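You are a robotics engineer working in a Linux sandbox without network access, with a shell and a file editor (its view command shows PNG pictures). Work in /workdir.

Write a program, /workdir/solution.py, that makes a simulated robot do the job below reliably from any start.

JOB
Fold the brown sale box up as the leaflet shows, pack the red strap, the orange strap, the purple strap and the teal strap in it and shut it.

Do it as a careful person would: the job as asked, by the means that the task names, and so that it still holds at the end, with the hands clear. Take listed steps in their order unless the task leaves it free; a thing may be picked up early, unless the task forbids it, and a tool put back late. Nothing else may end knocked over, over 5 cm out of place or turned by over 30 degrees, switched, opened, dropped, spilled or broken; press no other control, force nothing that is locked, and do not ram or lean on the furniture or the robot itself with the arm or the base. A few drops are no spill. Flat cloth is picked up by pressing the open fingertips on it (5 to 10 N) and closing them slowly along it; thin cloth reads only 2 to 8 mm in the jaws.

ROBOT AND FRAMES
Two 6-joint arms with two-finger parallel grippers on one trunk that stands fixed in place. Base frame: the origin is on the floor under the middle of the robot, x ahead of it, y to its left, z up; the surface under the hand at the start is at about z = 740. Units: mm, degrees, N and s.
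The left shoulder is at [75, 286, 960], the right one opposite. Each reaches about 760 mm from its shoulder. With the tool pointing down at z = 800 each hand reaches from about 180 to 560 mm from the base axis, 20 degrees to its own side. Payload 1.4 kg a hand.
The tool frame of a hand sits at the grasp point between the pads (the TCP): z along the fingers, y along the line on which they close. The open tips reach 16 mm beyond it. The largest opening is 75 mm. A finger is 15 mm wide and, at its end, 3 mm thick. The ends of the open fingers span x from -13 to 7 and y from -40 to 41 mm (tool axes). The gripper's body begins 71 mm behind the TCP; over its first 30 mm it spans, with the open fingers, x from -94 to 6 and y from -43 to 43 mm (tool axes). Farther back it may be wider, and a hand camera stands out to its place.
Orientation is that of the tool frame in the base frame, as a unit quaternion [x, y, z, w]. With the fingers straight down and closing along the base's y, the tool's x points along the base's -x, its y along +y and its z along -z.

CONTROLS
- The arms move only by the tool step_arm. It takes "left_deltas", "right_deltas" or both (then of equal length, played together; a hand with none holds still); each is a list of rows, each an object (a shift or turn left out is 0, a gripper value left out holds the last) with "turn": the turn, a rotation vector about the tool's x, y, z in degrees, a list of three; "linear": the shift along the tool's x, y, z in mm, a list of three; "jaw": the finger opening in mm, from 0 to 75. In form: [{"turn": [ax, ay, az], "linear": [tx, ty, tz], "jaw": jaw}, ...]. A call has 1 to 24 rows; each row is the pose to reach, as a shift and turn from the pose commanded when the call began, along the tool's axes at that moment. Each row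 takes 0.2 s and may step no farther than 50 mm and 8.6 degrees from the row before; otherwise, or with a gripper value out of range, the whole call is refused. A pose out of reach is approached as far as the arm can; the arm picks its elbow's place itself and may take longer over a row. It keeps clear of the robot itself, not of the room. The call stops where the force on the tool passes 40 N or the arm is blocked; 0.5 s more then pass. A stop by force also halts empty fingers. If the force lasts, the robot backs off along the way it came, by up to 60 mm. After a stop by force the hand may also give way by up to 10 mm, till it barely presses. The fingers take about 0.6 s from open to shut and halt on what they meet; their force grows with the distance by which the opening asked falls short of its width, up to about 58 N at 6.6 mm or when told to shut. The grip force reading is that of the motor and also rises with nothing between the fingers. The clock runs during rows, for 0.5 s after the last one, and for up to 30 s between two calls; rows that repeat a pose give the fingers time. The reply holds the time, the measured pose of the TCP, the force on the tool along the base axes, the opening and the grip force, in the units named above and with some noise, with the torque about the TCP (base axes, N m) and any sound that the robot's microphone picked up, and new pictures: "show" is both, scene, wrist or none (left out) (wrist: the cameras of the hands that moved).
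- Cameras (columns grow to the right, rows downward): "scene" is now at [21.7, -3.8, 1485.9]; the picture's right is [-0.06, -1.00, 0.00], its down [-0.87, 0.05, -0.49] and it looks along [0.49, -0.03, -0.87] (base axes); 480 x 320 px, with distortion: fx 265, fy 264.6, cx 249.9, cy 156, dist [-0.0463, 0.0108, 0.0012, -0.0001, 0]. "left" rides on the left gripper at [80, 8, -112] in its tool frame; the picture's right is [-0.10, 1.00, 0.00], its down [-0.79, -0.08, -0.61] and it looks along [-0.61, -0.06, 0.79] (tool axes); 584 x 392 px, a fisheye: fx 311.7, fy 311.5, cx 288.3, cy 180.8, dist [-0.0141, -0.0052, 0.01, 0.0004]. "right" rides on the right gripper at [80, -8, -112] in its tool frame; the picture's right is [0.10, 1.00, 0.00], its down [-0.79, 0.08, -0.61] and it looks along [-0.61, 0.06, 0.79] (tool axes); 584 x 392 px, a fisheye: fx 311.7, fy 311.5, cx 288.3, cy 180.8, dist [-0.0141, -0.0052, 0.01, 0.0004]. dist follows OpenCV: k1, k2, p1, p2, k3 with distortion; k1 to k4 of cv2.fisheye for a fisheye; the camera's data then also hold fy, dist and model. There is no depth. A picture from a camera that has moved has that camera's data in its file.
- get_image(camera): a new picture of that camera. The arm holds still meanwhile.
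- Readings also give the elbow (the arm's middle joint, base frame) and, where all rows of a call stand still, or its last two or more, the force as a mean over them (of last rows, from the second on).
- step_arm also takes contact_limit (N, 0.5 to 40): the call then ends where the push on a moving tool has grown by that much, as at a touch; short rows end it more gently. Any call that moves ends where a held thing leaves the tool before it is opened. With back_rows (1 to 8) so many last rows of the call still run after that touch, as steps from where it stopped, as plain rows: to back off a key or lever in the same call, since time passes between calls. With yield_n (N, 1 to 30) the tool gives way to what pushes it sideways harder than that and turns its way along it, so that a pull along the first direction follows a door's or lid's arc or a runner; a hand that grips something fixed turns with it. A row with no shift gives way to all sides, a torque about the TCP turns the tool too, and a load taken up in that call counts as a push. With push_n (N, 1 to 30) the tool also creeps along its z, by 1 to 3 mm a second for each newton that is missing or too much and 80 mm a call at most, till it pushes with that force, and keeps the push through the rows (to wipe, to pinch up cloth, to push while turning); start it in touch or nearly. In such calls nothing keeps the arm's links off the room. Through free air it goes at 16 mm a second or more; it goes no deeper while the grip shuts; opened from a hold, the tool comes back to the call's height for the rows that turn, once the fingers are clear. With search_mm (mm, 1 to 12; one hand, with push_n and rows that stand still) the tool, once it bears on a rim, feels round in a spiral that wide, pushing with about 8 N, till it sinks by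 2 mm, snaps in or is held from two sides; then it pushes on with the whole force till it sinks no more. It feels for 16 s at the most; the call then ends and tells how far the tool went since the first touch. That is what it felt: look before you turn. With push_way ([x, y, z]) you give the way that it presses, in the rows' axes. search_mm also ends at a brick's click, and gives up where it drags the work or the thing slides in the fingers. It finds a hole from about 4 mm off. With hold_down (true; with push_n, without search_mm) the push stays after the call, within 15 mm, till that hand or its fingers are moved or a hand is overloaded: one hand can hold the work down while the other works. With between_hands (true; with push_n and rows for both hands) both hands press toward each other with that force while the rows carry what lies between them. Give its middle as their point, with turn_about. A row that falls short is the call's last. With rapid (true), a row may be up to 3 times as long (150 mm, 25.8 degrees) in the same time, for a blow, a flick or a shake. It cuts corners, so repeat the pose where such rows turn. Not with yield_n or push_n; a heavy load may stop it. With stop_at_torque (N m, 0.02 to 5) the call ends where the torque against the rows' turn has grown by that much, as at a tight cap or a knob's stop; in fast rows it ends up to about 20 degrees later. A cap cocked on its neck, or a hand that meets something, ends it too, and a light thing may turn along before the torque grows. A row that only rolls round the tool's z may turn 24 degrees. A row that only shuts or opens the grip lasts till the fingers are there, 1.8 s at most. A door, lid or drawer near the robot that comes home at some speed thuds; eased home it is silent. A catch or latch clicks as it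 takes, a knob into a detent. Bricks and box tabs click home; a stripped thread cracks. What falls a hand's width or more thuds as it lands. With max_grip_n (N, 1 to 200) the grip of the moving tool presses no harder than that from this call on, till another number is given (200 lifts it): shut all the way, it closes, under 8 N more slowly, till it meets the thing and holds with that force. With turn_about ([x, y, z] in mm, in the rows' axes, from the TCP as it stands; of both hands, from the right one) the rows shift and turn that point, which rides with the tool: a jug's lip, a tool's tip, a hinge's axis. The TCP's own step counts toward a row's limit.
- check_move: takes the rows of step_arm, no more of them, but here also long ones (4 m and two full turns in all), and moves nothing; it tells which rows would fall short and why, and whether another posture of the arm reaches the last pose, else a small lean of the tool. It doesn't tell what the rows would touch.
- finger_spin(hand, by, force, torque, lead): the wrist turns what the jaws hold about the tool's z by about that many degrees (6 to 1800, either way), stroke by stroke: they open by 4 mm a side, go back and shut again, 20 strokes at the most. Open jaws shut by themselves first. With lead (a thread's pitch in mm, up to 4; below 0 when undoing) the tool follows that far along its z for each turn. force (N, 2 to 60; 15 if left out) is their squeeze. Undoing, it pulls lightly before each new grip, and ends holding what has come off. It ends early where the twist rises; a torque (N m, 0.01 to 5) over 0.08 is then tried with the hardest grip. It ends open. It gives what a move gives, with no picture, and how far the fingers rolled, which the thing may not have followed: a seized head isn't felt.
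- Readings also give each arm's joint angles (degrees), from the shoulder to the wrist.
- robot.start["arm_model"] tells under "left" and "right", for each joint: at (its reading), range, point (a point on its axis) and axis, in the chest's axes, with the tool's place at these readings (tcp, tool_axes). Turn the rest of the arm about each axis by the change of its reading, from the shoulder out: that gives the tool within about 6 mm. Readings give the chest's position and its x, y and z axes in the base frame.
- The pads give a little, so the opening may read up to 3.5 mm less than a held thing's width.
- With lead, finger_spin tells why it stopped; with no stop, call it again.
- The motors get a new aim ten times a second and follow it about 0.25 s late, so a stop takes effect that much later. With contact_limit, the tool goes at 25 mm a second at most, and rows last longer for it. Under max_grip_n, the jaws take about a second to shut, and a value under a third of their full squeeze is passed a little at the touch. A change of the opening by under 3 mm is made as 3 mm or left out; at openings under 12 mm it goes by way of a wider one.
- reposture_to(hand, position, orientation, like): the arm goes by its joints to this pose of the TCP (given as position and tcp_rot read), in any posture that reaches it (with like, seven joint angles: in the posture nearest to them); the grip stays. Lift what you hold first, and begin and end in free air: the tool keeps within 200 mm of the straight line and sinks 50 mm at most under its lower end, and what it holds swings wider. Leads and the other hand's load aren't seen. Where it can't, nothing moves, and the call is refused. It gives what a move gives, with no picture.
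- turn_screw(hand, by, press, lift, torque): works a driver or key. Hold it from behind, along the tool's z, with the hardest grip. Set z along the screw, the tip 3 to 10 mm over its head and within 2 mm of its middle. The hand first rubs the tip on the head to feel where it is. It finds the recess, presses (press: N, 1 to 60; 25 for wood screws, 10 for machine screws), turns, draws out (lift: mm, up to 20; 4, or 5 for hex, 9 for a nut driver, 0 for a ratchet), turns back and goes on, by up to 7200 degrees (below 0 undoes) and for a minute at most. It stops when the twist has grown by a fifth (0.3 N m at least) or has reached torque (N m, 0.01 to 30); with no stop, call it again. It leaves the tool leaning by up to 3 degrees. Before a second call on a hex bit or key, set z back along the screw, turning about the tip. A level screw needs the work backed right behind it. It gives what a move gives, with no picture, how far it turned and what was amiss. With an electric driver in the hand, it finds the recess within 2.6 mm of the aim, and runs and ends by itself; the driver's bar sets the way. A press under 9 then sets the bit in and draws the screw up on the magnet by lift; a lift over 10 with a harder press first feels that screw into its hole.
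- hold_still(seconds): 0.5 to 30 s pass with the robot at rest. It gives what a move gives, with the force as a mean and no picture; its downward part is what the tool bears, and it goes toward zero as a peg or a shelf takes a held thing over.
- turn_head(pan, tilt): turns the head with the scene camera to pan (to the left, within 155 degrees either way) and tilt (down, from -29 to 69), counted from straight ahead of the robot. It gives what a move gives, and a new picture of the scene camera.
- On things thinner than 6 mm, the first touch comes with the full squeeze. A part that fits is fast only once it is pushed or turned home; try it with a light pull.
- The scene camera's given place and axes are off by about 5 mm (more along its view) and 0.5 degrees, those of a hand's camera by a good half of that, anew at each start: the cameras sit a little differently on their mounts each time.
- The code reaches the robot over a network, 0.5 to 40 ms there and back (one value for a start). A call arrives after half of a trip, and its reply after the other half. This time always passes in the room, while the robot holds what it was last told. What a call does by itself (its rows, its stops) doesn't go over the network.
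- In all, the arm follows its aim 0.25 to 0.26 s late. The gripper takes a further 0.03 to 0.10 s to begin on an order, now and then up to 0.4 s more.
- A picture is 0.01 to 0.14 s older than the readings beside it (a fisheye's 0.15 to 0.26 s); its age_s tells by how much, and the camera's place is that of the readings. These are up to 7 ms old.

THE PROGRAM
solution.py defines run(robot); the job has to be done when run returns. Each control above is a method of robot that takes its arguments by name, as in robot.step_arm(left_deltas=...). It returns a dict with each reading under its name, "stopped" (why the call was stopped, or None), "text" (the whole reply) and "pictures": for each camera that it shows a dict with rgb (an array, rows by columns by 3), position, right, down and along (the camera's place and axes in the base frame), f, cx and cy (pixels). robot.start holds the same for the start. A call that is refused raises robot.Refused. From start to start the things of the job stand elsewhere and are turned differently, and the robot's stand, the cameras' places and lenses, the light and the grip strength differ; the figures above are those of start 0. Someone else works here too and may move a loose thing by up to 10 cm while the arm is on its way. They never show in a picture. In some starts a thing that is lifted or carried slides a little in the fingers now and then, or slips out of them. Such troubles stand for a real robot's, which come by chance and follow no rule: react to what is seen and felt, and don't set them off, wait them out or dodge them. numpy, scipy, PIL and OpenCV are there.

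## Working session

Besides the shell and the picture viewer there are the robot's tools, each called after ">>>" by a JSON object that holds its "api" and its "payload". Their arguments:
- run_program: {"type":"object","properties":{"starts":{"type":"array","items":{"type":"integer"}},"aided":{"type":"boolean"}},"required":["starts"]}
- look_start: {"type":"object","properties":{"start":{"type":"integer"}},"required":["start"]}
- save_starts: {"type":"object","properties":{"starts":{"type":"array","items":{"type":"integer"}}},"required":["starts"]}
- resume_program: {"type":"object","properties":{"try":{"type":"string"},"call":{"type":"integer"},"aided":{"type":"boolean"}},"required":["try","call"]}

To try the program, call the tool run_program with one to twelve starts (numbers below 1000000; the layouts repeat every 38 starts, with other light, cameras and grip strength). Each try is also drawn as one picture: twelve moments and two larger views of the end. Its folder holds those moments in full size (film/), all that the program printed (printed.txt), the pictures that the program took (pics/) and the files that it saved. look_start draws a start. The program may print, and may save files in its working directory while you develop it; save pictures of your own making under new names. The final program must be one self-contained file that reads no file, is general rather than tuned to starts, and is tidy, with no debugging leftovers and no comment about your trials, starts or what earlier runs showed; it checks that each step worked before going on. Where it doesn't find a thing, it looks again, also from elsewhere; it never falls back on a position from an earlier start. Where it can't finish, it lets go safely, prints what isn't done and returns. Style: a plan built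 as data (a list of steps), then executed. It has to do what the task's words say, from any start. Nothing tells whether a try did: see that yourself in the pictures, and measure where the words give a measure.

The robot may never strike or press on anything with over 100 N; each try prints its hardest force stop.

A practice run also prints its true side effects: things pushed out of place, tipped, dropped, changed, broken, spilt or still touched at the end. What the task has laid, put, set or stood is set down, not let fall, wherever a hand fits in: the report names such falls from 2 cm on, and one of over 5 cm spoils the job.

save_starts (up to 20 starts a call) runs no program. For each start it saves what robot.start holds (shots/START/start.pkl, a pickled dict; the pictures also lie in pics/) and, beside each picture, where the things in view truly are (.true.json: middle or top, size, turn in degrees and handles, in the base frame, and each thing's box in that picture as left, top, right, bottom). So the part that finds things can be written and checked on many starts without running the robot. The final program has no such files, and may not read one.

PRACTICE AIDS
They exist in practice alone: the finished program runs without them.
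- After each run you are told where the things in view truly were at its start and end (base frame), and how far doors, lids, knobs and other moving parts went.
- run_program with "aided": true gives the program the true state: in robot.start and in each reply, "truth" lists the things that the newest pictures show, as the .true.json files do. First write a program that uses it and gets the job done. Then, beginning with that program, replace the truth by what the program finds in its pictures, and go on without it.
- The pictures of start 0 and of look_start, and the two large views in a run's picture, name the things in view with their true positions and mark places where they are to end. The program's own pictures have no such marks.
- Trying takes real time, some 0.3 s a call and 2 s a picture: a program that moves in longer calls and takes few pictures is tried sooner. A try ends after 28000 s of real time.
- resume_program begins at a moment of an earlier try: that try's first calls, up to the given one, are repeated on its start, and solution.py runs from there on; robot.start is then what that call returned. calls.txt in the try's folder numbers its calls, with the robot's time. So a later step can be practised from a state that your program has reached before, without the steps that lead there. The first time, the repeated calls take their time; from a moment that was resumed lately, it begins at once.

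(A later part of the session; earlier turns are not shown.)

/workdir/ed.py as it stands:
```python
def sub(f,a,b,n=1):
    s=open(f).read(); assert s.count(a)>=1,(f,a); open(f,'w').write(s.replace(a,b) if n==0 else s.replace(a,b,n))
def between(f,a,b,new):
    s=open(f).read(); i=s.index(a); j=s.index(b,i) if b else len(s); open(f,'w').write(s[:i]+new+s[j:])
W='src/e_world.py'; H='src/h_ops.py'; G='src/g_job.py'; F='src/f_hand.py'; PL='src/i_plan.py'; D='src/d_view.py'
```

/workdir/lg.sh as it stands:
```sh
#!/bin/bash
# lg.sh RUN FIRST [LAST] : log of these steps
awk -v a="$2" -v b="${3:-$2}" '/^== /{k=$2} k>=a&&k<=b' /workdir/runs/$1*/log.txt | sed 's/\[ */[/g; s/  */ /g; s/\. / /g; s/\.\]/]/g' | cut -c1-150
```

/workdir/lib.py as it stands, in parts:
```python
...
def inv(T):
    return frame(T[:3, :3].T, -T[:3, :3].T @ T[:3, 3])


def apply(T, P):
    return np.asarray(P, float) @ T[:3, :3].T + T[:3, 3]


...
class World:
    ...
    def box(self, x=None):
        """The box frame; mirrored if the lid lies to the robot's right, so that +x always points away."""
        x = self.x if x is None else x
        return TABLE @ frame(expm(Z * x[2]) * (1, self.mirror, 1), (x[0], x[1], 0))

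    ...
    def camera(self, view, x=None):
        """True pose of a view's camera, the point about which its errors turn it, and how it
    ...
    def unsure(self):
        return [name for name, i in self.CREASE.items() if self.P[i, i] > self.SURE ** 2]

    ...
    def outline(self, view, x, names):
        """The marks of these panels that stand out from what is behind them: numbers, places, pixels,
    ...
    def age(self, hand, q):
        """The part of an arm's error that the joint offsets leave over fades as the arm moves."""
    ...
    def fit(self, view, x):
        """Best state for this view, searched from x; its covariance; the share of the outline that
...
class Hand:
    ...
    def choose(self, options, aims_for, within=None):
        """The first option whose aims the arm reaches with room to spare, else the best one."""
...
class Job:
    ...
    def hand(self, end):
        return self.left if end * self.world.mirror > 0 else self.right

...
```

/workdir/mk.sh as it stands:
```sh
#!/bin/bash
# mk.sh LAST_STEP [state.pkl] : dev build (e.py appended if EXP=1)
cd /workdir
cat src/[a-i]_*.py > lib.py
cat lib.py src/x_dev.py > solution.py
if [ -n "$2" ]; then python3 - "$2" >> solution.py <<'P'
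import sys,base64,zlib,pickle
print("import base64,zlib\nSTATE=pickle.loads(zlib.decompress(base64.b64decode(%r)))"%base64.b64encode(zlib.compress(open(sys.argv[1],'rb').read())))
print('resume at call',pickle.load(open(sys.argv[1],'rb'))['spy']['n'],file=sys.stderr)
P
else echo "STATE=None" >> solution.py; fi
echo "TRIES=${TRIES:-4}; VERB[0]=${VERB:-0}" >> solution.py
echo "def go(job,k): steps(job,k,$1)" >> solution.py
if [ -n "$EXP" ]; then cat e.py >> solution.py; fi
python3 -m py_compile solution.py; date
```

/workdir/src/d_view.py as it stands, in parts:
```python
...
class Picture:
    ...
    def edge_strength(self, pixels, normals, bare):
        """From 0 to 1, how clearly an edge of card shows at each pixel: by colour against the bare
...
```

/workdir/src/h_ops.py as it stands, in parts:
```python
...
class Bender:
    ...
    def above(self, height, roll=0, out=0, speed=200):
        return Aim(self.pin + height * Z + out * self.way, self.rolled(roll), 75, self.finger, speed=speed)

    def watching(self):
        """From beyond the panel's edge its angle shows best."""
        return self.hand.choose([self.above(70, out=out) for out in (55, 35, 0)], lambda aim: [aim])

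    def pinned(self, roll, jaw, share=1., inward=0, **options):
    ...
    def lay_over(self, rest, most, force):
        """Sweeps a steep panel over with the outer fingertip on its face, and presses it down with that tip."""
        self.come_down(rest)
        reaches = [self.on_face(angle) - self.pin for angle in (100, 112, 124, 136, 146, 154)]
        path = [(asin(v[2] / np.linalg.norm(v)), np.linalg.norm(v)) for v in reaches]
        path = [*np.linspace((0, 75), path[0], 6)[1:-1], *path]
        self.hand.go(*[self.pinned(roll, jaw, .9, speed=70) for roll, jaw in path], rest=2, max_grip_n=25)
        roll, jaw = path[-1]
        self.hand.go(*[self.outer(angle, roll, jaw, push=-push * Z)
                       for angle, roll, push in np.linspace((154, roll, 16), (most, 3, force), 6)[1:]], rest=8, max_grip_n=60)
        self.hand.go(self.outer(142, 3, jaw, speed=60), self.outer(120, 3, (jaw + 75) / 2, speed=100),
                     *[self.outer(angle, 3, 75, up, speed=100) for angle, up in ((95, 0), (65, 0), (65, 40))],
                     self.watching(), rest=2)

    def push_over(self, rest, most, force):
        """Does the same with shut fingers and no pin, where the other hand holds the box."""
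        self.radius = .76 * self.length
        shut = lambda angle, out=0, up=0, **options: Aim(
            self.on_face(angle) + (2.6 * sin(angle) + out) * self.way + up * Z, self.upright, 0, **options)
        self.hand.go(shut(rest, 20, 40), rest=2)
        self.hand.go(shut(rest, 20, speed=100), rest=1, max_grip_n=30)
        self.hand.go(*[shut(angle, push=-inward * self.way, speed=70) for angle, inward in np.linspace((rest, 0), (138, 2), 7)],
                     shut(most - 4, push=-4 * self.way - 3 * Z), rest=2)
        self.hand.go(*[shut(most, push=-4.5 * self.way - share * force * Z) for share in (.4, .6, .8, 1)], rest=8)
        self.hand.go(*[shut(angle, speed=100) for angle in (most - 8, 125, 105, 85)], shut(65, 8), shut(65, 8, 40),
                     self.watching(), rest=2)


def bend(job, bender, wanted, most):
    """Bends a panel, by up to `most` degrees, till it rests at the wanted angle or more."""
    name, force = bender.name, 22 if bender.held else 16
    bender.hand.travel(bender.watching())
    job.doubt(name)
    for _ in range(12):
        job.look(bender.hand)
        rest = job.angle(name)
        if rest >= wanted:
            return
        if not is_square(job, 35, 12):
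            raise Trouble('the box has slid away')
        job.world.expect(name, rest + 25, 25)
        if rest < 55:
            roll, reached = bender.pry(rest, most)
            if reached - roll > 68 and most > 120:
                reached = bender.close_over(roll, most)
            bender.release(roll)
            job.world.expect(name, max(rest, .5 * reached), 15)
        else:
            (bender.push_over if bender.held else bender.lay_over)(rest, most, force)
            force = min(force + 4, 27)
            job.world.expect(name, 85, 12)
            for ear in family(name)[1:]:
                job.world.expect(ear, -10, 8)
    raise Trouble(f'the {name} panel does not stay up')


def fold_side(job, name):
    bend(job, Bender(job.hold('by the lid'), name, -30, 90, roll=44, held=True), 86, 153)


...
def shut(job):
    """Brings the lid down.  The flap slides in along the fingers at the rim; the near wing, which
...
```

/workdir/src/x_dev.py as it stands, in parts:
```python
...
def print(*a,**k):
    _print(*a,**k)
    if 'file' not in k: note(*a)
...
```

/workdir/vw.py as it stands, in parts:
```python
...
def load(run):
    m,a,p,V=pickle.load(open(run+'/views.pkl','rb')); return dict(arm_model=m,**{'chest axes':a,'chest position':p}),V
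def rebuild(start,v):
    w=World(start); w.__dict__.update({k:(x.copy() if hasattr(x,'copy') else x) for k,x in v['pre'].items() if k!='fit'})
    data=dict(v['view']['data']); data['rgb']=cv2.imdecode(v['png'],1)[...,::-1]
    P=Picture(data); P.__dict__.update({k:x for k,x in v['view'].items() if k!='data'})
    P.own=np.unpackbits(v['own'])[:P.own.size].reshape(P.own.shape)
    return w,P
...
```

```bash
cd /workdir && cat > t11.py <<'E'
from vw import *
for run,k in (('runs/113_start24',15),('runs/112_start10',20),('runs/112_start35',22),('runs/113_start35',24)):
    start,V=load(run); v=V[k]; w,P=rebuild(start,v)
    w.age(P.hand,P.q); x,sp,sh=w.fit(P,w.x)
    name='side+' if k<21 else 'side-'
    eye=apply(inv(w.box(x)),w.camera(P,x)[0][:3,3]); print(run,k,'eye',eye.round(),'true',v['ang'][name],'share',round(sh,2),w.unsure())
    i=w.CREASE[name]
    for a in np.arange(72,96,1.5):
        x[i]=np.radians(a); px,n,bare=w.outline(P,x,{name})[2:]
        print(a,len(px),bare.sum(),np.array([np.nansum(P.edge_strength(px+s*n,n,bare)-.35) for s in (0,-2,2)]).round(1))
E
python3 t11.py; sed -n '/def edge_strength/,/^$/p' src/d_view.py
```

```text
runs/113_start24 15 eye [  96. -111.  200.] true 81.4 share 0.85 ['side+', 'front ear+', 'back ear+']
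72.0 41 33 [-7.4 -7.3 -9.5]
73.5 41 33 [-7.2 -6.1 -8.4]
75.0 41 34 [-5.9 -5.  -7.1]
76.5 42 34 [-5.2 -1.2 -6.3]
78.0 42 34 [-0.2  0.  -4.8]
79.5 42 32 [0.  0.  0.2]
81.0 42 31 [0.  0.  0.3]
82.5 42 29 [0.  3.3 1.1]
84.0 43 29 [ 4.8 12.7  1.5]
85.5 44 29 [13.1  9.   7.8]
87.0 83 35 [21.5 10.4 28. ]
88.5 74 34 [23.4  8.1 11.5]
90.0 69 34 [12.1  7.3 12.3]
91.5 68 34 [11.1 -0.9 10. ]
93.0 68 34 [ 8.9 -3.   8.8]
94.5 68 34 [ 7.8 -5.4  8.7]
runs/112_start10 20 eye [  89. -111.  201.] true 83.6 share 1.0 ['side+', 'front ear+', 'back ear+']
72.0 41 33 [-10.4 -11.1 -10.1]
73.5 41 33 [-10.5 -11.3  -9. ]
75.0 41 33 [ -9.2 -10.5  -7.4]
76.5 41 34 [-8.9 -9.7 -7.6]
78.0 42 35 [-8.5 -5.6 -8.3]
79.5 42 34 [-3.5 -1.  -7.1]
81.0 42 33 [-1.1  1.6 -2.5]
82.5 42 31 [ 1.2  3.7 -0. ]
84.0 42 30 [ 2.7 10.9  1.3]
85.5 42 28 [13.3 17.9  3. ]
87.0 43 28 [19.5 13.5 14.9]
88.5 82 34 [26.5 11.9 40.5]
90.0 79 34 [27.3 10.2 25.7]
91.5 69 34 [11.4  6.7 17.9]
93.0 68 34 [ 8.3 -7.2 17.6]
94.5 68 34 [ 7.1 -7.8 15.4]
runs/112_start35 22 eye [-136. -107.  198.] true 84.5 share 1.0 ['side-', 'front ear-', 'back ear-']
72.0 42 29 [-3.5  5.4 -7.7]
73.5 43 29 [ 5.5 12.5 -4.8]
75.0 82 34 [21.5 17.2 14.5]
76.5 81 35 [19.3 15.9 10.5]
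78.0 69 34 [10.8 11.1  5.5]
79.5 68 34 [11.7  6.7 10.6]
81.0 68 34 [16.9  8.5  9.8]
82.5 68 34 [14.8 14.5 11.5]
84.0 68 34 [16.6 12.6 11.7]
85.5 68 34 [16.6 12.9  6.7]
87.0 68 34 [10.7 10.5  4. ]
88.5 68 34 [9.1 6.2 4. ]
90.0 67 34 [9.  5.5 3.5]
91.5 67 34 [8.4 5.2 3.1]
93.0 67 34 [7.8 4.6 3.1]
94.5 67 34 [6.6 4.1 3.1]
runs/113_start35 24 eye [-138. -109.  200.] true 83.5 share 1.0 ['side-', 'front ear-', 'back ear-']
72.0 43 30 [ 1.2  8.3 -5.4]
73.5 44 29 [ 9.2 10.7  0.9]
75.0 83 35 [17.2 14.7 13.2]
76.5 76 35 [11.6 10.8  9.4]
78.0 69 34 [11.3  7.  12.9]
79.5 68 34 [16.   9.  10.8]
81.0 68 34 [15.7 12.8 12.3]
82.5 68 34 [14.7 13.4 11.7]
84.0 68 34 [14.8 10.7  7.4]
85.5 68 34 [ 9.3 10.7  4.7]
87.0 68 34 [8.1 4.8 4.4]
88.5 68 34 [7.7 4.8 4.3]
90.0 67 34 [7.4 4.5 3.6]
91.5 67 34 [6.8 3.9 3.6]
93.0 67 34 [6.8 3.3 4. ]
94.5 67 34 [7.1 3.3 4.2]
    def edge_strength(self, pixels, normals, bare):
        """From 0 to 1, how clearly an edge of card shows at each pixel: by colour against the bare
        background, by shade against other card.  NaN where the frame or a gripper is in the way."""
        lines = pixels[:, None] + normals[:, None] * vec(-3.5, -1.5, 1.5, 3.5)[:, None]
        brown, light = self.sample(self.brown, lines), np.log(self.sample(self.light, lines) + 5)
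        colour, shade = brown[:, :2] - brown[:, :1:-1], np.abs(light[:, :2] - light[:, :1:-1])
        strength = np.clip(np.where(bare[:, None], colour / .3, shade / .25), 0, 1).mean(1)
        gripper = (self.sample(self.hsv[..., 2], lines) < .45) & (brown < .3)
        hidden = (self.sample(self.own, pixels, 1) > 0) | gripper[:, 0] | gripper[:, -1] & ~bare
        return np.where(hidden, np.nan, strength)
```

```bash
cd /workdir && cp -r src src_bak12 && cat > e1.py <<'E'
from ed import *
sub(H,'''    def watching(self):
        """From beyond the panel's edge its angle shows best."""
        return self.hand.choose([self.above(70, out=out) for out in (55, 35, 0)], lambda aim: [aim])
''','''    def watching(self, steep=False):
        """A low panel's angle shows best from beyond its edge, a steep one's from inside."""
        outs = (self.inside - 80,) if steep else (55, 35, 0)
        return self.hand.choose([self.above(70, out=out) for out in outs], lambda aim: [aim])
''')
sub(H,'''((95, 0), (65, 0), (65, 40))],
                     self.watching(), rest=2)''','''((95, 0), (65, 0), (65, 40))],
                     self.watching(steep=True), rest=2)''')
sub(H,'''shut(65, 8), shut(65, 8, 40),
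                     self.watching(), rest=2)''','''shut(65, 8), shut(65, 8, 40),
                     self.watching(steep=True), rest=2)''')
sub(H,'''def bend(job, bender, wanted, most):
    """Bends a panel, by up to `most` degrees, till it rests at the wanted angle or more."""
''','''def bend(job, bender, wanted, most, presses=0):
    """Bends a panel, by up to `most` degrees, till it rests at the wanted angle or more and has
    been pressed over so many times."""
''')
sub(H,"        if rest >= wanted:\n            return\n        if not is_square","        if rest >= wanted and presses <= 0:\n            return\n        if not is_square")
sub(H,"            force = min(force + 4, 27)\n","            force, presses = min(force + 4, 27), presses - 1\n")
sub(H,"roll=44, held=True), 86, 153)","roll=44, held=True), 86, 153, presses=2)")
E
python3 e1.py && ./mk.sh 21 && sed -n '/def release/,/def lay_over/p' src/h_ops.py
```

```text
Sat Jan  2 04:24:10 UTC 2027
    def release(self, roll):
        self.hand.go(*[self.pinned(roll, jaw) for jaw in np.linspace(self.hand.width + 4, 75, 4)],
                     self.pinned(0, 75, .5), self.above(70, speed=120), self.watching(), rest=2)

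    def lay_over(self, rest, most, force):
```

>>> {"api": "run_program", "payload": {"starts": [20,24,35,17,21,23], "aided": true}}

```text
start 20: the program ran to its end; ended at 128 s after 61 calls; force stops 0; side effects: none; picture: runs/116_start20/film.png
truly, at the start (base frame, mm): brown sale box middle [457.0, -46.0, 741.0], turned -20.0 degrees; red strap middle [448.0, 363.0, 750.0], turned 138.0 degrees; brown sale box inside top [458.0, -44.0, 743.0], turned -20.0 degrees; orange strap middle [757.0, 245.0, 750.0], turned -19.0 degrees; purple strap middle [382.0, -309.0, 750.0], turned -39.0 degrees; teal strap middle [638.0, -192.0, 750.0], turned -96.0 degrees; brown sale box left back ear middle [395.0, 94.0, 741.0], turned to 0.0 degrees (shut 90.0, open 0.0); brown sale box left side middle [357.0, -10.0, 741.0], turned to 0.0 degrees (shut 90.0, open 0.0); brown sale box left lid wing middle [441.0, 194.0, 741.0], turned to 0.0 degrees (shut 90.0, open 0.0); brown sale box back wall middle [495.0, 59.0, 741.0], turned to -0.0 degrees (shut 90.0, open 0.0); brown sale box lid middle [530.0, 159.0, 741.0], turned to 0.0 degrees (shut 90.0, open 0.0); blue cable middle [420.0, -555.0, 743.0]; brown sale box left front ear middle [320.0, -116.0, 741.0], turned to -0.0 degrees (shut 90.0, open 0.0); red cable middle [417.0, -644.0, 743.0]; brown sale box front wall middle [420.0, -151.0, 741.0], turned to -0.0 degrees (shut 90.0, open 0.0); brown sale box lid flap middle [565.0, 254.0, 741.0], turned to 0.0 degrees (shut 90.0, open 0.0)
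truly, at the end (base frame, mm): brown sale box middle [457.0, -46.0, 741.0], turned -20.0 degrees; red strap middle [448.0, 363.0, 750.0], turned 138.0 degrees; brown sale box inside top [458.0, -44.0, 743.0], turned -20.0 degrees; orange strap middle [767.0, 242.0, 750.0], turned -19.0 degrees; purple strap middle [382.0, -309.0, 750.0], turned -39.0 degrees; teal strap middle [638.0, -192.0, 750.0], turned -96.0 degrees; brown sale box right lid wing middle [622.0, 129.0, 741.0], turned to 0.0 degrees (shut 90.0, open 0.0); brown sale box lid flap middle [565.0, 254.0, 741.0], turned to 0.0 degrees (shut 90.0, open 0.0); brown sale box lid middle [530.0, 159.0, 741.0], turned to 0.0 degrees (shut 90.0, open 0.0); brown sale box right back ear middle [594.0, 23.0, 741.0], turned to 0.0 degrees (shut 90.0, open 0.0); brown sale box left lid wing middle [441.0, 194.0, 741.0], turned to 0.0 degrees (shut 90.0, open 0.0); brown sale box back wall middle [495.0, 59.0, 741.0], turned to -0.0 degrees (shut 90.0, open 0.0); leaflet middle [823.0, -27.0, 873.0], turned -83.0 degrees; brown sale box inner wall middle [401.0, -203.0, 741.0], turned to 0.0 degrees (shut 90.0, open 0.0); brown sale box left back ear middle [395.0, 94.0, 741.0], turned to 0.0 degrees (shut 90.0, open 0.0); brown sale box left front ear middle [320.0, -116.0, 741.0], turned to -0.0 degrees (shut 90.0, open 0.0)
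truly, parts that move: brown sale box left back ear turns from 90 (shut) to 0 (open) degrees: 0 at the start, 0 to 0 on the way, 0 at the end; brown sale box left side turns from 90 (shut) to 0 (open) degrees: 0 at the start, 0 to 0 on the way, 0 at the end; brown sale box left lid wing turns from 90 (shut) to 0 (open) degrees: 0 at the start, 0 to 0 on the way, 0 at the end; brown sale box back wall turns from 90 (shut) to 0 (open) degrees: -0 at the start, -0 to -0 on the way, -0 at the end; brown sale box lid turns from 90 (shut) to 0 (open) degrees: 0 at the start, 0 to 0 on the way, 0 at the end; brown sale box left front ear turns from 90 (shut) to 0 (open) degrees: -0 at the start, -0 to -0 on the way, -0 at the end; brown sale box front wall turns from 90 (shut) to 0 (open) degrees: -0 at the start, -0 to -0 on the way, -0 at the end; brown sale box lid flap turns from 90 (shut) to 0 (open) degrees: 0 at the start, 0 to 0 on the way, 0 at the end
Trouble in "move the straps out of the way": the orange strap is not in the fingers
Trouble in "move the straps out of the way": the orange strap is not in the fingers
Trouble in "move the straps out of the way": the orange strap is not in the fingers
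Trouble in "move the straps out of the way": the orange strap is not in the fingers
FAILED 1 move the straps out of the way

start 24: the program ran to its end; ended at 334 s after 175 calls; force stops 0; side effects: sale box lid is still touched; picture: runs/116_start24/film.png
truly, at the start (base frame, mm): brown sale box middle [487.0, 45.0, 741.0], turned -11.0 degrees; red strap middle [723.0, 442.0, 750.0], turned -10.0 degrees; brown sale box inside top [487.0, 47.0, 743.0], turned -11.0 degrees; orange strap middle [560.0, 458.0, 750.0], turned 11.0 degrees; purple strap middle [464.0, -203.0, 750.0], turned 115.0 degrees; teal strap middle [616.0, -372.0, 750.0], turned 121.0 degrees; brown sale box left back ear middle [403.0, 173.0, 741.0], turned to 0.0 degrees (shut 90.0, open 0.0); brown sale box left side middle [382.0, 65.0, 741.0], turned to 0.0 degrees (shut 90.0, open 0.0); brown sale box left lid wing middle [433.0, 280.0, 741.0], turned to 0.0 degrees (shut 90.0, open 0.0); brown sale box back wall middle [507.0, 155.0, 741.0], turned to -0.0 degrees (shut 90.0, open 0.0); brown sale box left front ear middle [362.0, -46.0, 741.0], turned to -0.0 degrees (shut 90.0, open 0.0); brown sale box lid middle [527.0, 259.0, 741.0], turned to 0.0 degrees (shut 90.0, open 0.0); brown sale box inner wall middle [456.0, -119.0, 741.0], turned to 0.0 degrees (shut 90.0, open 0.0); brown sale box wall top middle [461.0, -92.0, 741.0], turned to -0.0 degrees (shut 90.0, open 0.0); brown sale box front wall middle [466.0, -64.0, 741.0], turned to -0.0 degrees (shut 90.0, open 0.0); brown sale box right back ear middle [611.0, 135.0, 741.0], turned to 0.0 degrees (shut 90.0, open 0.0)
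truly, at the end (base frame, mm): brown sale box middle [428.0, -66.0, 742.0], turned 1.0 degrees; red strap middle [403.0, 375.0, 750.0], turned -10.0 degrees; brown sale box inside top [428.0, -65.0, 743.0], turned 1.0 degrees; orange strap middle [390.0, 269.0, 753.0], turned 15.0 degrees; purple strap middle [550.0, -308.0, 750.0], turned 100.0 degrees; teal strap middle [475.0, -377.0, 750.0], turned 118.0 degrees; brown sale box back wall middle [427.0, 45.0, 741.0], turned to -0.0 degrees (shut 90.0, open 0.0); brown sale box lid middle [425.0, 151.0, 741.0], turned to 0.0 degrees (shut 90.0, open 0.0); brown sale box right back ear middle [516.0, 45.0, 766.0], turned to -13.5 degrees (shut 90.0, open 0.0); brown sale box left back ear middle [321.0, 43.0, 742.0], turned to 1.3 degrees (shut 90.0, open 0.0); brown sale box left lid wing middle [329.0, 153.0, 742.0], turned to 0.1 degrees (shut 90.0, open 0.0); brown sale box right lid wing middle [521.0, 156.0, 742.0], turned to 0.1 degrees (shut 90.0, open 0.0); brown sale box lid flap middle [424.0, 252.0, 741.0], turned to -0.0 degrees (shut 90.0, open 0.0); brown sale box right side middle [511.0, -65.0, 766.0], turned to 87.6 degrees (shut 90.0, open 0.0); brown sale box left side middle [322.0, -68.0, 742.0], turned to 0.0 degrees (shut 90.0, open 0.0); brown sale box front wall middle [430.0, -178.0, 742.0], turned to 0.2 degrees (shut 90.0, open 0.0)
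truly, parts that move: brown sale box left back ear turns from 90 (shut) to 0 (open) degrees: 0 at the start, 0 to 1.4 on the way, 1.3 at the end; brown sale box left side turns from 90 (shut) to 0 (open) degrees: 0 at the start, 0 to 0 on the way, 0 at the end; brown sale box left lid wing turns from 90 (shut) to 0 (open) degrees: 0 at the start, 0 to 0.1 on the way, 0.1 at the end; brown sale box back wall turns from 90 (shut) to 0 (open) degrees: -0 at the start, -0 to -0 on the way, -0 at the end; brown sale box left front ear turns from 90 (shut) to 0 (open) degrees: -0 at the start, -0 to 0.2 on the way, 0.2 at the end; brown sale box lid turns from 90 (shut) to 0 (open) degrees: 0 at the start, 0 to 0 on the way, 0 at the end; brown sale box inner wall turns from 90 (shut) to 0 (open) degrees: 0 at the start, 0 to 0 on the way, -0 at the end; brown sale box wall top turns from 90 (shut) to 0 (open) degrees: -0 at the start, -0 to -0 on the way, 0 at the end
Trouble in "fold the far side up": the right hand does not reach that far
Trouble in "fold the far side up": the right hand does not reach that far
Trouble in "fold the far side up": the right hand does not reach that far
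Trouble in "fold the far side up": the right hand does not reach that far
FAILED 3 fold the far side up

start 35: the program ran to its end; ended at 1020 s after 503 calls; force stops 2, the hardest at 40 N; side effects: none; picture: runs/116_start35/film.png
truly, at the start (base frame, mm): brown sale box middle [359.0, -207.0, 741.0], turned -24.0 degrees; red strap middle [407.0, 330.0, 750.0], turned -36.0 degrees; brown sale box inside top [359.0, -205.0, 743.0], turned -24.0 degrees; orange strap middle [370.0, 227.0, 750.0], turned 174.0 degrees; purple strap middle [328.0, -476.0, 750.0], turned 69.0 degrees; teal strap middle [503.0, -508.0, 750.0], turned -18.0 degrees; brown sale box left lid wing middle [361.0, 34.0, 741.0], turned to 0.0 degrees (shut 90.0, open 0.0); brown sale box left back ear middle [307.0, -62.0, 741.0], turned to 0.0 degrees (shut 90.0, open 0.0); brown sale box front wall middle [313.0, -308.0, 741.0], turned to -0.0 degrees (shut 90.0, open 0.0); brown sale box lid middle [447.0, -8.0, 741.0], turned to 0.0 degrees (shut 90.0, open 0.0); brown sale box wall top middle [302.0, -334.0, 741.0], turned to -0.0 degrees (shut 90.0, open 0.0); brown sale box left front ear middle [216.0, -266.0, 741.0], turned to -0.0 degrees (shut 90.0, open 0.0); brown sale box back wall middle [404.0, -105.0, 741.0], turned to -0.0 degrees (shut 90.0, open 0.0); brown sale box inner wall middle [291.0, -359.0, 741.0], turned to 0.0 degrees (shut 90.0, open 0.0); brown sale box left side middle [262.0, -163.0, 741.0], turned to 0.0 degrees (shut 90.0, open 0.0); brown sale box lid flap middle [489.0, 84.0, 741.0], turned to 0.0 degrees (shut 90.0, open 0.0)
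truly, at the end (base frame, mm): brown sale box middle [403.0, -125.0, 741.0], turned -1.0 degrees; red strap middle [429.0, -97.0, 753.0], turned -89.0 degrees; brown sale box inside top [403.0, -123.0, 743.0], turned -1.0 degrees; orange strap middle [372.0, -95.0, 753.0], turned 142.0 degrees; purple strap middle [428.0, -154.0, 753.0], turned 146.0 degrees; teal strap middle [503.0, -508.0, 750.0], turned -18.0 degrees; blue plug middle [414.0, -632.0, 747.0], turned -90.0 degrees; blue plug middle [420.0, -678.0, 747.0], turned -90.0 degrees; red plug middle [418.0, -722.0, 745.0], turned -90.0 degrees; blue cable middle [319.0, -655.0, 743.0]; clipboard middle [750.0, -620.0, 749.0], turned -2.0 degrees; red plug middle [411.0, -768.0, 745.0], turned -90.0 degrees; brown sale box lid flap middle [408.0, 117.0, 888.0], turned to 89.3 degrees (shut 90.0, open 0.0); red cable middle [317.0, -744.0, 743.0]; brown sale box wall top middle [401.0, -209.0, 791.0], turned to 86.4 degrees (shut 90.0, open 0.0); brown sale box left lid wing middle [317.0, 60.0, 835.0], turned to 50.1 degrees (shut 90.0, open 0.0)
truly, parts that move: brown sale box left lid wing turns from 90 (shut) to 0 (open) degrees: 0 at the start, 0 to 100.8 on the way, 50.1 at the end; brown sale box left back ear turns from 90 (shut) to 0 (open) degrees: 0 at the start, -35.7 to 172 on the way, 93.3 at the end; brown sale box front wall turns from 90 (shut) to 0 (open) degrees: -0 at the start, -0.1 to 90.6 on the way, 89.4 at the end; brown sale box lid turns from 90 (shut) to 0 (open) degrees: 0 at the start, -2 to 9.3 on the way, -0.3 at the end; brown sale box wall top turns from 90 (shut) to 0 (open) degrees: -0 at the start, -0 to 97 on the way, 86.4 at the end; brown sale box left front ear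 turns from 90 (shut) to 0 (open) degrees: -0 at the start, -35.4 to 165.3 on the way, 89.6 at the end; brown sale box back wall turns from 90 (shut) to 0 (open) degrees: -0 at the start, -0.1 to 38.8 on the way, 38.1 at the end; brown sale box inner wall turns from 90 (shut) to 0 (open) degrees: 0 at the start, 0 to 103.4 on the way, 92.7 at the end
Trouble in "pack the teal strap": the right hand does not reach that far
Trouble in "pack the teal strap": stopped in row 4 (right hand): the force on the tool passed its limit at 40 N (the readings are from after the stop); the commanded pose is now the measured one
Trouble in "pack the teal strap": the right hand does not reach that far
Trouble in "pack the teal strap": stopped in row 3 (right hand): the force on the tool passed its limit at 40 N (the readings are from after the stop); the commanded pose is now the measured one
FAILED 20 pack the teal strap

start 17: the program ran to its end; ended at 985 s after 463 calls; force stops 0; side effects: none; picture: runs/116_start17/film.png
truly, at the start (base frame, mm): brown sale box middle [501.0, 134.0, 741.0], turned -164.0 degrees; red strap middle [417.0, 419.0, 750.0], turned -169.0 degrees; brown sale box inside top [502.0, 132.0, 743.0], turned -164.0 degrees; orange strap middle [476.0, 519.0, 750.0], turned 162.0 degrees; purple strap middle [387.0, -116.0, 750.0], turned -96.0 degrees; teal strap middle [512.0, -293.0, 750.0], turned 137.0 degrees; brown sale box right front ear middle [369.0, 214.0, 741.0], turned to -0.0 degrees (shut 90.0, open 0.0); blue cable middle [420.0, -505.0, 743.0]; brown sale box right side middle [399.0, 105.0, 741.0], turned to 0.0 degrees (shut 90.0, open 0.0); brown sale box wall top middle [464.0, 268.0, 741.0], turned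 to -0.0 degrees (shut 90.0, open 0.0); brown sale box front wall middle [471.0, 241.0, 741.0], turned to -0.0 degrees (shut 90.0, open 0.0); brown sale box inner wall middle [456.0, 295.0, 741.0], turned to 0.0 degrees (shut 90.0, open 0.0); blue plug middle [515.0, -482.0, 747.0], turned -90.0 degrees; red cable middle [417.0, -594.0, 743.0]; blue plug middle [521.0, -527.0, 747.0], turned -90.0 degrees; brown sale box right back ear middle [429.0, -1.0, 741.0], turned to 0.0 degrees (shut 90.0, open 0.0)
truly, at the end (base frame, mm): brown sale box middle [406.0, 90.0, 741.0], turned -176.0 degrees; red strap middle [428.0, 124.0, 753.0], turned 127.0 degrees; brown sale box inside top [406.0, 88.0, 743.0], turned -176.0 degrees; orange strap middle [370.0, 119.0, 753.0], turned 92.0 degrees; purple strap middle [437.0, 58.0, 753.0], turned -74.0 degrees; teal strap middle [377.0, 57.0, 753.0], turned -175.0 degrees; brown sale box lid flap middle [399.0, 179.0, 791.0], turned to 47.3 degrees (shut 90.0, open 0.0); brown sale box wall top middle [400.0, 173.0, 790.0], turned to 91.2 degrees (shut 90.0, open 0.0); brown sale box front wall middle [400.0, 176.0, 766.0], turned to 89.4 degrees (shut 90.0, open 0.0); brown sale box inner wall middle [400.0, 169.0, 766.0], turned to 88.0 degrees (shut 90.0, open 0.0); blue cable middle [420.0, -505.0, 743.0]; brown sale box right lid wing middle [328.0, 83.0, 779.0], turned to 87.6 degrees (shut 90.0, open 0.0); brown sale box right side middle [324.0, 84.0, 766.0], turned to 89.4 degrees (shut 90.0, open 0.0); brown sale box lid middle [406.0, 84.0, 798.0], turned to 86.0 degrees (shut 90.0, open 0.0); blue plug middle [515.0, -482.0, 747.0], turned -90.0 degrees; red cable middle [417.0, -594.0, 743.0]
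truly, parts that move: brown sale box right front ear turns from 90 (shut) to 0 (open) degrees: -0 at the start, -33.3 to 166.4 on the way, 89.6 at the end; brown sale box right side turns from 90 (shut) to 0 (open) degrees: 0 at the start, 0 to 150.6 on the way, 89.4 at the end; brown sale box wall top turns from 90 (shut) to 0 (open) degrees: -0 at the start, -0 to 97.5 on the way, 91.2 at the end; brown sale box front wall turns from 90 (shut) to 0 (open) degrees: -0 at the start, -0.1 to 90.7 on the way, 89.4 at the end; brown sale box inner wall turns from 90 (shut) to 0 (open) degrees: 0 at the start, 0 to 106.9 on the way, 88 at the end; brown sale box right back ear turns from 90 (shut) to 0 (open) degrees: 0 at the start, -33.6 to 172 on the way, 92.4 at the end; brown sale box right lid wing turns from 90 (shut) to 0 (open) degrees: 0 at the start, 0 to 101.1 on the way, 87.6 at the end; brown sale box back wall turns from 90 (shut) to 0 (open) degrees: -0 at the start, -0.3 to 90.6 on the way, 90.6 at the end

start 21: the program ran to its end; ended at 1046 s after 500 calls; force stops 0; side effects: none; picture: runs/116_start21/film.png
truly, at the start (base frame, mm): brown sale box middle [485.0, -72.0, 741.0], turned 31.0 degrees; red strap middle [459.0, 422.0, 750.0], turned -65.0 degrees; brown sale box inside top [484.0, -71.0, 743.0], turned 31.0 degrees; orange strap middle [515.0, 270.0, 750.0], turned 42.0 degrees; purple strap middle [674.0, -304.0, 750.0], turned 94.0 degrees; teal strap middle [484.0, -355.0, 750.0], turned -177.0 degrees; brown sale box left side middle [394.0, -128.0, 741.0], turned to 0.0 degrees (shut 90.0, open 0.0); brown sale box left back ear middle [337.0, -33.0, 741.0], turned to 0.0 degrees (shut 90.0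, open 0.0); brown sale box left lid wing middle [288.0, 66.0, 741.0], turned to 0.0 degrees (shut 90.0, open 0.0); brown sale box lid middle [372.0, 113.0, 741.0], turned to 0.0 degrees (shut 90.0, open 0.0); brown sale box lid flap middle [319.0, 200.0, 741.0], turned to 0.0 degrees (shut 90.0, open 0.0); brown sale box back wall middle [427.0, 23.0, 741.0], turned to -0.0 degrees (shut 90.0, open 0.0); brown sale box left front ear middle [452.0, -224.0, 741.0], turned to -0.0 degrees (shut 90.0, open 0.0); brown sale box right lid wing middle [452.0, 166.0, 741.0], turned to 0.0 degrees (shut 90.0, open 0.0); brown sale box front wall middle [542.0, -168.0, 741.0], turned to -0.0 degrees (shut 90.0, open 0.0); brown sale box right back ear middle [518.0, 77.0, 741.0], turned to 0.0 degrees (shut 90.0, open 0.0)
truly, at the end (base frame, mm): brown sale box middle [409.0, -92.0, 741.0], turned -2.0 degrees; red strap middle [437.0, -62.0, 753.0], turned -129.0 degrees; brown sale box inside top [409.0, -90.0, 743.0], turned -2.0 degrees; orange strap middle [380.0, -59.0, 753.0], turned -1.0 degrees; purple strap middle [434.0, -124.0, 753.0], turned 143.0 degrees; brown sale box left front ear middle [353.0, -173.0, 766.0], turned to 89.6 degrees (shut 90.0, open 0.0); brown sale box lid flap middle [406.0, -183.0, 791.0], turned to 41.7 degrees (shut 90.0, open 0.0); brown sale box wall top middle [406.0, -175.0, 790.0], turned to 91.0 degrees (shut 90.0, open 0.0); brown sale box front wall middle [406.0, -179.0, 766.0], turned to 89.4 degrees (shut 90.0, open 0.0); brown sale box inner wall middle [406.0, -172.0, 766.0], turned to 88.2 degrees (shut 90.0, open 0.0); brown sale box left lid wing middle [331.0, -88.0, 778.0], turned to 87.6 degrees (shut 90.0,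 open 0.0); brown sale box left side middle [327.0, -89.0, 766.0], turned to 89.3 degrees (shut 90.0, open 0.0); brown sale box lid middle [409.0, -86.0, 797.0], turned to 86.9 degrees (shut 90.0, open 0.0); blue cable middle [419.0, -555.0, 743.0]; brown sale box right lid wing middle [483.0, -93.0, 778.0], turned to 98.3 degrees (shut 90.0, open 0.0); brown sale box left back ear middle [357.0, -9.0, 766.0], turned to 94.3 degrees (shut 90.0, open 0.0)
truly, parts that move: brown sale box left side turns from 90 (shut) to 0 (open) degrees: 0 at the start, 0 to 150.3 on the way, 89.3 at the end; brown sale box left back ear turns from 90 (shut) to 0 (open) degrees: 0 at the start, -32.4 to 172 on the way, 94.3 at the end; brown sale box left lid wing turns from 90 (shut) to 0 (open) degrees: 0 at the start, 0 to 88.8 on the way, 87.6 at the end; brown sale box lid turns from 90 (shut) to 0 (open) degrees: 0 at the start, -0.7 to 88.3 on the way, 86.9 at the end; brown sale box lid flap turns from 90 (shut) to 0 (open) degrees: 0 at the start, 0 to 162.7 on the way, 41.7 at the end; brown sale box back wall turns from 90 (shut) to 0 (open) degrees: -0 at the start, -0.2 to 90.1 on the way, 88.8 at the end; brown sale box left front ear turns from 90 (shut) to 0 (open) degrees: -0 at the start, -32.1 to 171.6 on the way, 89.6 at the end; brown sale box right lid wing turns from 90 (shut) to 0 (open) degrees: 0 at the start, 0 to 172 on the way, 98.3 at the end
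Trouble in "shut the lid": the lid has sprung open

start 23: the program ran to its end; ended at 1065 s after 508 calls; force stops 0; side effects: none; picture: runs/116_start23/film.png
truly, at the start (base frame, mm): brown sale box middle [454.0, 123.0, 741.0], turned -37.0 degrees; red strap middle [352.0, 371.0, 750.0], turned 55.0 degrees; brown sale box inside top [455.0, 124.0, 743.0], turned -37.0 degrees; orange strap middle [461.0, 497.0, 750.0], turned -4.0 degrees; purple strap middle [516.0, -174.0, 750.0], turned 142.0 degrees; teal strap middle [620.0, -283.0, 750.0], turned -39.0 degrees; brown sale box left back ear middle [436.0, 275.0, 741.0], turned to 0.0 degrees (shut 90.0, open 0.0); brown sale box left side middle [369.0, 187.0, 741.0], turned to 0.0 degrees (shut 90.0, open 0.0); blue cable middle [420.0, -505.0, 743.0]; brown sale box left lid wing middle [509.0, 357.0, 741.0], turned to 0.0 degrees (shut 90.0, open 0.0); brown sale box back wall middle [521.0, 212.0, 741.0], turned to -0.0 degrees (shut 90.0, open 0.0); brown sale box left front ear middle [302.0, 96.0, 741.0], turned to -0.0 degrees (shut 90.0, open 0.0); red cable middle [417.0, -594.0, 743.0]; brown sale box lid middle [584.0, 297.0, 741.0], turned to 0.0 degrees (shut 90.0, open 0.0); blue plug middle [515.0, -482.0, 747.0], turned -90.0 degrees; blue plug middle [521.0, -527.0, 747.0], turned -90.0 degrees
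truly, at the end (base frame, mm): brown sale box middle [424.0, -115.0, 741.0], turned -6.0 degrees; red strap middle [455.0, -86.0, 753.0], turned -14.0 degrees; brown sale box inside top [424.0, -113.0, 743.0], turned -6.0 degrees; orange strap middle [396.0, -82.0, 753.0], turned -85.0 degrees; purple strap middle [448.0, -151.0, 753.0], turned 166.0 degrees; brown sale box left front ear middle [363.0, -193.0, 766.0], turned to 89.6 degrees (shut 90.0, open 0.0); brown sale box wall top middle [416.0, -198.0, 790.0], turned to 92.3 degrees (shut 90.0, open 0.0); brown sale box front wall middle [415.0, -201.0, 766.0], turned to 89.4 degrees (shut 90.0, open 0.0); brown sale box inner wall middle [416.0, -194.0, 766.0], turned to 86.8 degrees (shut 90.0, open 0.0); brown sale box left side middle [343.0, -107.0, 766.0], turned to 89.6 degrees (shut 90.0, open 0.0); brown sale box left lid wing middle [347.0, -105.0, 768.0], turned to 87.8 degrees (shut 90.0, open 0.0); blue cable middle [420.0, -505.0, 743.0]; brown sale box lid middle [424.0, -110.0, 787.0], turned to 91.9 degrees (shut 90.0, open 0.0); blue plug middle [515.0, -482.0, 747.0], turned -90.0 degrees; red cable middle [417.0, -594.0, 743.0]; brown sale box right lid wing middle [501.0, -120.0, 768.0], turned to 87.9 degrees (shut 90.0, open 0.0)
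truly, parts that move: brown sale box left back ear turns from 90 (shut) to 0 (open) degrees: 0 at the start, -32.8 to 172 on the way, 93.2 at the end; brown sale box left side turns from 90 (shut) to 0 (open) degrees: 0 at the start, 0 to 150.4 on the way, 89.6 at the end; brown sale box left lid wing turns from 90 (shut) to 0 (open) degrees: 0 at the start, 0 to 104.5 on the way, 87.8 at the end; brown sale box back wall turns from 90 (shut) to 0 (open) degrees: -0 at the start, -1.3 to 90.5 on the way, 90.4 at the end; brown sale box left front ear turns from 90 (shut) to 0 (open) degrees: -0 at the start, -32.5 to 166.2 on the way, 89.6 at the end; brown sale box lid turns from 90 (shut) to 0 (open) degrees: 0 at the start, -0.7 to 91.9 on the way, 91.9 at the end; brown sale box front wall turns from 90 (shut) to 0 (open) degrees: -0 at the start, -0.1 to 90.7 on the way, 89.4 at the end; brown sale box right back ear turns from 90 (shut) to 0 (open) degrees: 0 at the start, -29.3 to 162.1 on the way, 86.9 at the end
```

```bash
cd /workdir && for s in 17 21 23; do echo "#### $s"; ./lg.sh 116_start$s 21 22; done
```

```text
#### 17
== 21 shut the lid | call 434 t915 
 v63 l 0.83 box [389.2 80.1 0.6] err [-4.8 -3.9 -0.4] | off: T 89(84)
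 439 l d[-0.5 -2.2 -5 ] F[1 -0 19] w0 g0 T 86 I 93
 441 r d[-2 0.3 -0.3] F[0 1 1] w0 g10 T 90 I 89
 443 r d[1.3 6.2 -3.8] F[1 0 2] w63 g0 L 23
 444 r d[-0.8 4.4 -5.1] F[-7 3 0] w63 g2 W- 85 L 26
 445 r d[0 10.4 -7.4] F[-5 5 0] w63 g1 W- 88 L 38
 446 r d[-0 13.2 -10.2] F[-5 6 0] w63 g1 L 47
 447 r d[0 15.9 -11.2] F[-5 6 1] w63 g1 L 55
 448 r d[0.1 16.3 -10.5] F[-6 7 1] w63 g2 L 63
 450 r d[1.8 3.1 18.4] F[-2 7 10] w62 g0 L 70
 451 l d[-0.2 -1.3 -2.2] F[-0 0 -3] w0 g0 box+3+11+2° L 72 FL 74
 452 r d[4.1 -7.3 21.5] F[1 2 7] w62 g0 box+4+10+1° L 75 FL 60
 453 r d[-9.3 7.4 -11.1] F[1 -0 2] w62 g0 box+4+10+1° B 90 FL 70
 454 l d[2.5 -16.8 -3.6] F[1 -10 1] w0 g0 box+11+1+5° F 90 FL 83
 455 r d[-0.6 14.8 8.4] F[-4 9 8] w62 g0 box+11-6+5° FL 87
 456 l d[2.1 -4.1 -1.3] F[-2 1 0] w0 g0 box+11+5+4° FL 82
 457 r d[1.2 -1.1 7 ] F[1 1 3] w62 g0 box+12+6+3° L 82 FL 62
 459 r d[-2 -0.7 1.9] F[2 -1 9] w62 g0 box+12+6+3° L 88 FL 20
 460 r d[-1.2 0.4 -0.9] F[0 1 -2] w62 g0 box+12+6+3° L 86 FL 45
 v64 s 0.71/0.74 box [401.8 84.7 2.8] err [-4.2 -5.3 -1.2] B 101(91) L 75(86) | off: FL 89(47)
== 22 | call 463 t984
#### 21
== 21 shut the lid | call 461 t955 
 v69 r 0.96 box [408.8 -89.4 -2.4] err [0.8 -3.4 -0.4] 
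 467 r d[-2 -1.9 -5.4] F[1 1 18] w0 g1 
 469 l d[-2.5 -1 -2.8] F[2 0 -0] w0 g0 T 90 I 90
 471 l d[1.5 3.7 -1.4] F[0 2 2] w62 g0 L 24
 472 l d[-1.8 0.3 -1.6] F[-7 3 -0] w62 g2 W- 81 L 26
 473 l d[-0.1 5 -5.8] F[-4 5 -0] w62 g1 W- 86 L 38
 474 l d[0 7.6 -8.6] F[-4 5 1] w62 g1 L 48
 475 l d[0.2 10.2 -9.2] F[-7 6 1] w62 g2 L 55
 476 l d[0.6 10.7 -8.5] F[-6 6 1] w62 g2 L 63
 478 l d[3 3.3 18.7] F[-4 6 8] w62 g0 L 70
 479 r d[-0.5 -1.4 -1.9] F[0 1 -2] w0 g2 box+1-7+0° L 72 FL 81 T 91
 480 l d[4.4 -5.7 12.8] F[1 -1 3] w62 g0 box+1-7+0° W- 88 L 80 FL 69
 482 l d[1.6 -2.5 3.8] F[2 -1 8] w62 g0 box+0-6+0° L 88 FL 23
 483 l d[-1.7 -0.1 -2.4] F[-0 1 -1] w62 g0 box+0-6+0° L 86 FL 47
 v70 s 0.75/0.92 box [410 -100.9 -2.5] err [2 -8.9 -0.5] B 81(38) L 93(86) | off: FL 91(52)
Trouble in "shut the lid": the lid has sprung open
 v71 s 0.94 box [409.9 -102.5 -2.6] err [1.9 -10.5 -0.6] | off: B 79(38) L 95(86) FL 91(52)
 v72 r 0.93 box [411.1 -95.5 -2.7] err [3.1 -3.5 -0.7] | off: B 80(88) L 94(86) FL 91(52)
 493 l d[-1.6 -0.4 -1.7] F[1 -2 -2] w62 g0 FL 46 B 90
 494 l d[0.3 -3.6 5.4] F[1 -0 2] w62 g0 FL 48
 496 l d[-1.4 -3.2 2.9] F[1 -0 9] w63 g0 L 88 FL 12
 497 l d[-2.3 -1.3 -2.6] F[2 -1 -3] w62 g0 FL 38
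 v73 s 0.75/0.81 box [410.6 -95.6 -2.7] err [1.6 -3.6 -0.7] B 87(89) L 89(87) | off: FL 91(42)
== 22 | call 500 t1046
#### 23
== 21 shut the lid | call 473 t989 
 v69 r 0.96 box [401.4 -90.3 -1.1] err [-1.6 7.7 0.9] 
 479 r d[-0.3 -1.7 -4.4] F[-3 0 20] w0 g0 
 481 l d[-2.4 -0.1 -1.8] F[-0 2 1] w0 g0 FE- 90
 483 l d[1.3 4.9 -2.8] F[1 1 1] w62 g0 L 24
 484 l d[0.5 3.7 -6 ] F[-5 3 1] w62 g2 W- 93 L 27
 485 l d[-0.1 9.4 -9.2] F[-6 5 -0] w62 g1 L 39
 486 l d[0.1 12.9 -11.2] F[-5 5 -0] w62 g1 L 48
 487 l d[0.2 15.2 -10.4] F[-6 5 1] w62 g1 L 56
 488 l d[0 15.4 -10.7] F[-7 7 2] w62 g2 L 64
 489 l d[-1.4 2.4 -1 ] F[-7 3 -0] w62 g0 W- 87 L 61
 490 l d[-0.3 4.1 17.8] F[-2 4 11] w62 g0 L 70 T 92 I 87
 491 r d[-0 -0.4 -3.9] F[1 0 -2] w0 g0 box+6-12-3° L 72 FL 84
 492 l d[3.4 -7.1 21.7] F[-0 3 8] w62 g0 box+6-12-3° L 75 FL 75
 493 l d[-10 5.1 -7.7] F[-3 3 2] w62 g0 box+6-12-3° B 90
 494 r d[2.7 -16.5 -2.6] F[3 -9 2] w0 g0 box+11-6-5° L 72 FL 87
 495 l d[-2.7 11.7 10.9] F[-6 11 8] w62 g0 box+12-2-5° FL 94
 496 r d[0.1 -4 -2.4] F[-4 2 1] w0 g0 box+13-11-5° L 74 FL 90
 498 l d[-10.4 7.7 -13.1] F[-1 1 1] w62 g0 box+18-19-3° 
 499 r d[0.5 -0.8 -0.5] F[4 -3 -2] w0 g0 box+18-17-4° L 76 FL 133
 501 r d[-0.4 -1.4 -0.5] F[-2 1 0] w0 g0 box+21-17-4° FL 96
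 502 l d[0 -1.5 2.6] F[0 0 3] w62 g0 box+21-18-4° L 84 FL 95
 504 l d[-3.8 2.1 -6.2] F[-0 1 9] w62 g0 box+21-17-4° L 92 FL 90
 v70 s 1.00/1.00 box [419.8 -104.6 -4.7] err [-4.2 10.4 1.3] B 90(90) L 89(92) 
== 22 | call 508 t1066
```

```bash
cd /workdir && ./lg.sh 116_start24 3 | tail -22; echo; ./lg.sh 116_start35 20; echo;  ./lg.sh 116_start20 1 | head -30
```

```text
 v15 r 0.98/0.97 box [437.9 -81.6 -0.3] err [9.9 -15.6 -1.3] S+ 75(73) 
 134 r d[0.5 -1.7 -1.2] F[9 2 3] w0 g20 BE+ -4 S+ 137 FE+ -4
 135 r d[-4.9 -1.7 -8.6] F[3 -0 21] w0 g19 BE+ -20 S+ 146 FE+ -20
 136 r d[1 -0.4 -0.1] F[7 3 1] w75 g0 BE+ -6 S+ 83 FE+ -6
 v16 r 1.00/1.00 box [436.1 -81.7 -0.7] err [8.1 -15.7 -1.7] S+ 88(83) FE+ ?(-6) BE+ ?(-6) 
Trouble in "fold the far side up": the right hand does not reach that far
 v17 s 0.88/0.92 box [437.6 -81.3 -0.5] err [9.6 -15.3 -1.5] S+ 86(83) FE+ -7(-6) BE+ -11(-6) 
 v18 l 0.97 box [435.7 -81.8 -0.8] err [7.7 -15.8 -1.8] 
 148 l d[-2 2.7 -0.4] F[1 1 18] w75 g0 
 v19 r 0.87/0.80 box [441 -78.2 0.5] err [13 -12.2 -0.5] S+ 88(83) 
 153 r d[-6.4 1.9 -1 ] F[7 2 4] w0 g37 BE+ -9 S+ 140 FE+ -9
 154 r d[-11.5 2.2 -9.4] F[5 2 20] w0 g38 BE+ -27 S+ 148 FE+ -27
Trouble in "fold the far side up": the right hand does not reach that far
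 v20 s 0.91/0.92 box [438.8 -79.7 -0.4] err [10.8 -13.7 -1.4] S+ 89(88) | off: FE+ -8(-13) BE+ -7(-14)
 v21 l 0.89 box [437.6 -80.2 -0.6] err [9.6 -14.2 -1.6] | off: FE+ -8(-13) BE+ -7(-14)
 165 l d[0.2 3.6 -0.4] F[-0 1 18] w75 g0 
Trouble in "fold the far side up": the right hand does not reach that far
 v22 s 0.92 box [438.5 -79.8 -0.5] err [10.5 -13.8 -1.5] | off: BE+ -8(-14)
 v23 l 0.91 box [437.4 -80.2 -0.6] err [9.4 -14.2 -1.6] | off: BE+ -8(-14)
 175 l d[-1.1 3.1 -0.6] F[-3 3 20] w75 g0 
Trouble in "fold the far side up": the right hand does not reach that far
FAILED 3 fold the far side up

== 20 pack the teal strap | call 472 t970 
 strap teal r [516.8 -503.5] plane[1.4 -0.6] ([503.0, -508.0, 750.0], 0)
Trouble in "pack the teal strap": the right hand does not reach that far
 v65 s 0.99 box [401.6 -119 0.8] err [-1.4 6 1.8] 
 strap teal r [517.6 -504.6] plane[1.2 -1 ] ([503.0, -508.0, 750.0], 0)
 !! stop 484 stopped in row 4 (right hand): the force on the tool passed its limit at 40 r [510.1, -511.4, 788.1] F[1.0, -0.8, 0.2]
Trouble in "pack the teal strap": stopped in row 4 (right hand): the force on the tool passed its limit at 40 N (the readings are from after the stop)
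 v66 s 0.96 box [401.6 -119.3 0.7] err [-1.4 5.7 1.7] 
 strap teal s None ([503.0, -508.0, 750.0], 0)
 strap teal l [490.5 -442.8] ([503.0, -508.0, 750.0], 0)
 strap teal r [516.1 -504.6] plane[-1.3 1 ] ([503.0, -508.0, 750.0], 0)
Trouble in "pack the teal strap": the right hand does not reach that far
 v67 s 0.97 box [401.5 -119.3 0.7] err [-1.5 5.7 1.7] 
 strap teal r [517 -504.4] plane[0.9 -0.3] ([503.0, -508.0, 750.0], 0)
 !! stop 503 stopped in row 3 (right hand): the force on the tool passed its limit at 40 r [505.4, -513.5, 801.0] F[2.0, -1.0, 0.5]
Trouble in "pack the teal strap": stopped in row 3 (right hand): the force on the tool passed its limit at 40 N (the readings are from after the stop)
FAILED 20 pack the teal strap

== 1 move the straps out of the way | call 24 t45 edge 310.0 end 517.0 work [397 -90 0]
 strap orange l [770.8 246.8] plane[4.1 -0.8] ([757.0, 245.0, 750.0], 0)
Trouble in "move the straps out of the way": the orange strap is not in the fingers
 v7 s 0.99 box [467.1 -45.9 -18.8] err [10.1 0.1 1.2] 
 strap orange s [773.1 246.4] ([765.0, 242.0, 750.0], 0)
 strap orange l [779.5 243.8] plane[1.4 -0.3] ([765.0, 242.0, 750.0], 0)
Trouble in "move the straps out of the way": the orange strap is not in the fingers
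 v8 s 0.99 box [467.2 -46 -18.8] err [10.2 0 1.2] 
 strap orange s [773.1 246.8] ([766.0, 242.0, 750.0], 0)
 strap orange l [776 244.1] plane[10.8 -1.6] ([766.0, 242.0, 750.0], 0)
Trouble in "move the straps out of the way": the orange strap is not in the fingers
 v9 s 0.99 box [467.2 -46 -18.8] err [10.2 0 1.2] 
 strap orange s [773.6 246.5] ([767.0, 242.0, 750.0], 0)
 strap orange l [776.5 244 ] plane[9.9 -1 ] ([767.0, 242.0, 750.0], 0)
Trouble in "move the straps out of the way": the orange strap is not in the fingers
FAILED 1 move the straps out of the way
```

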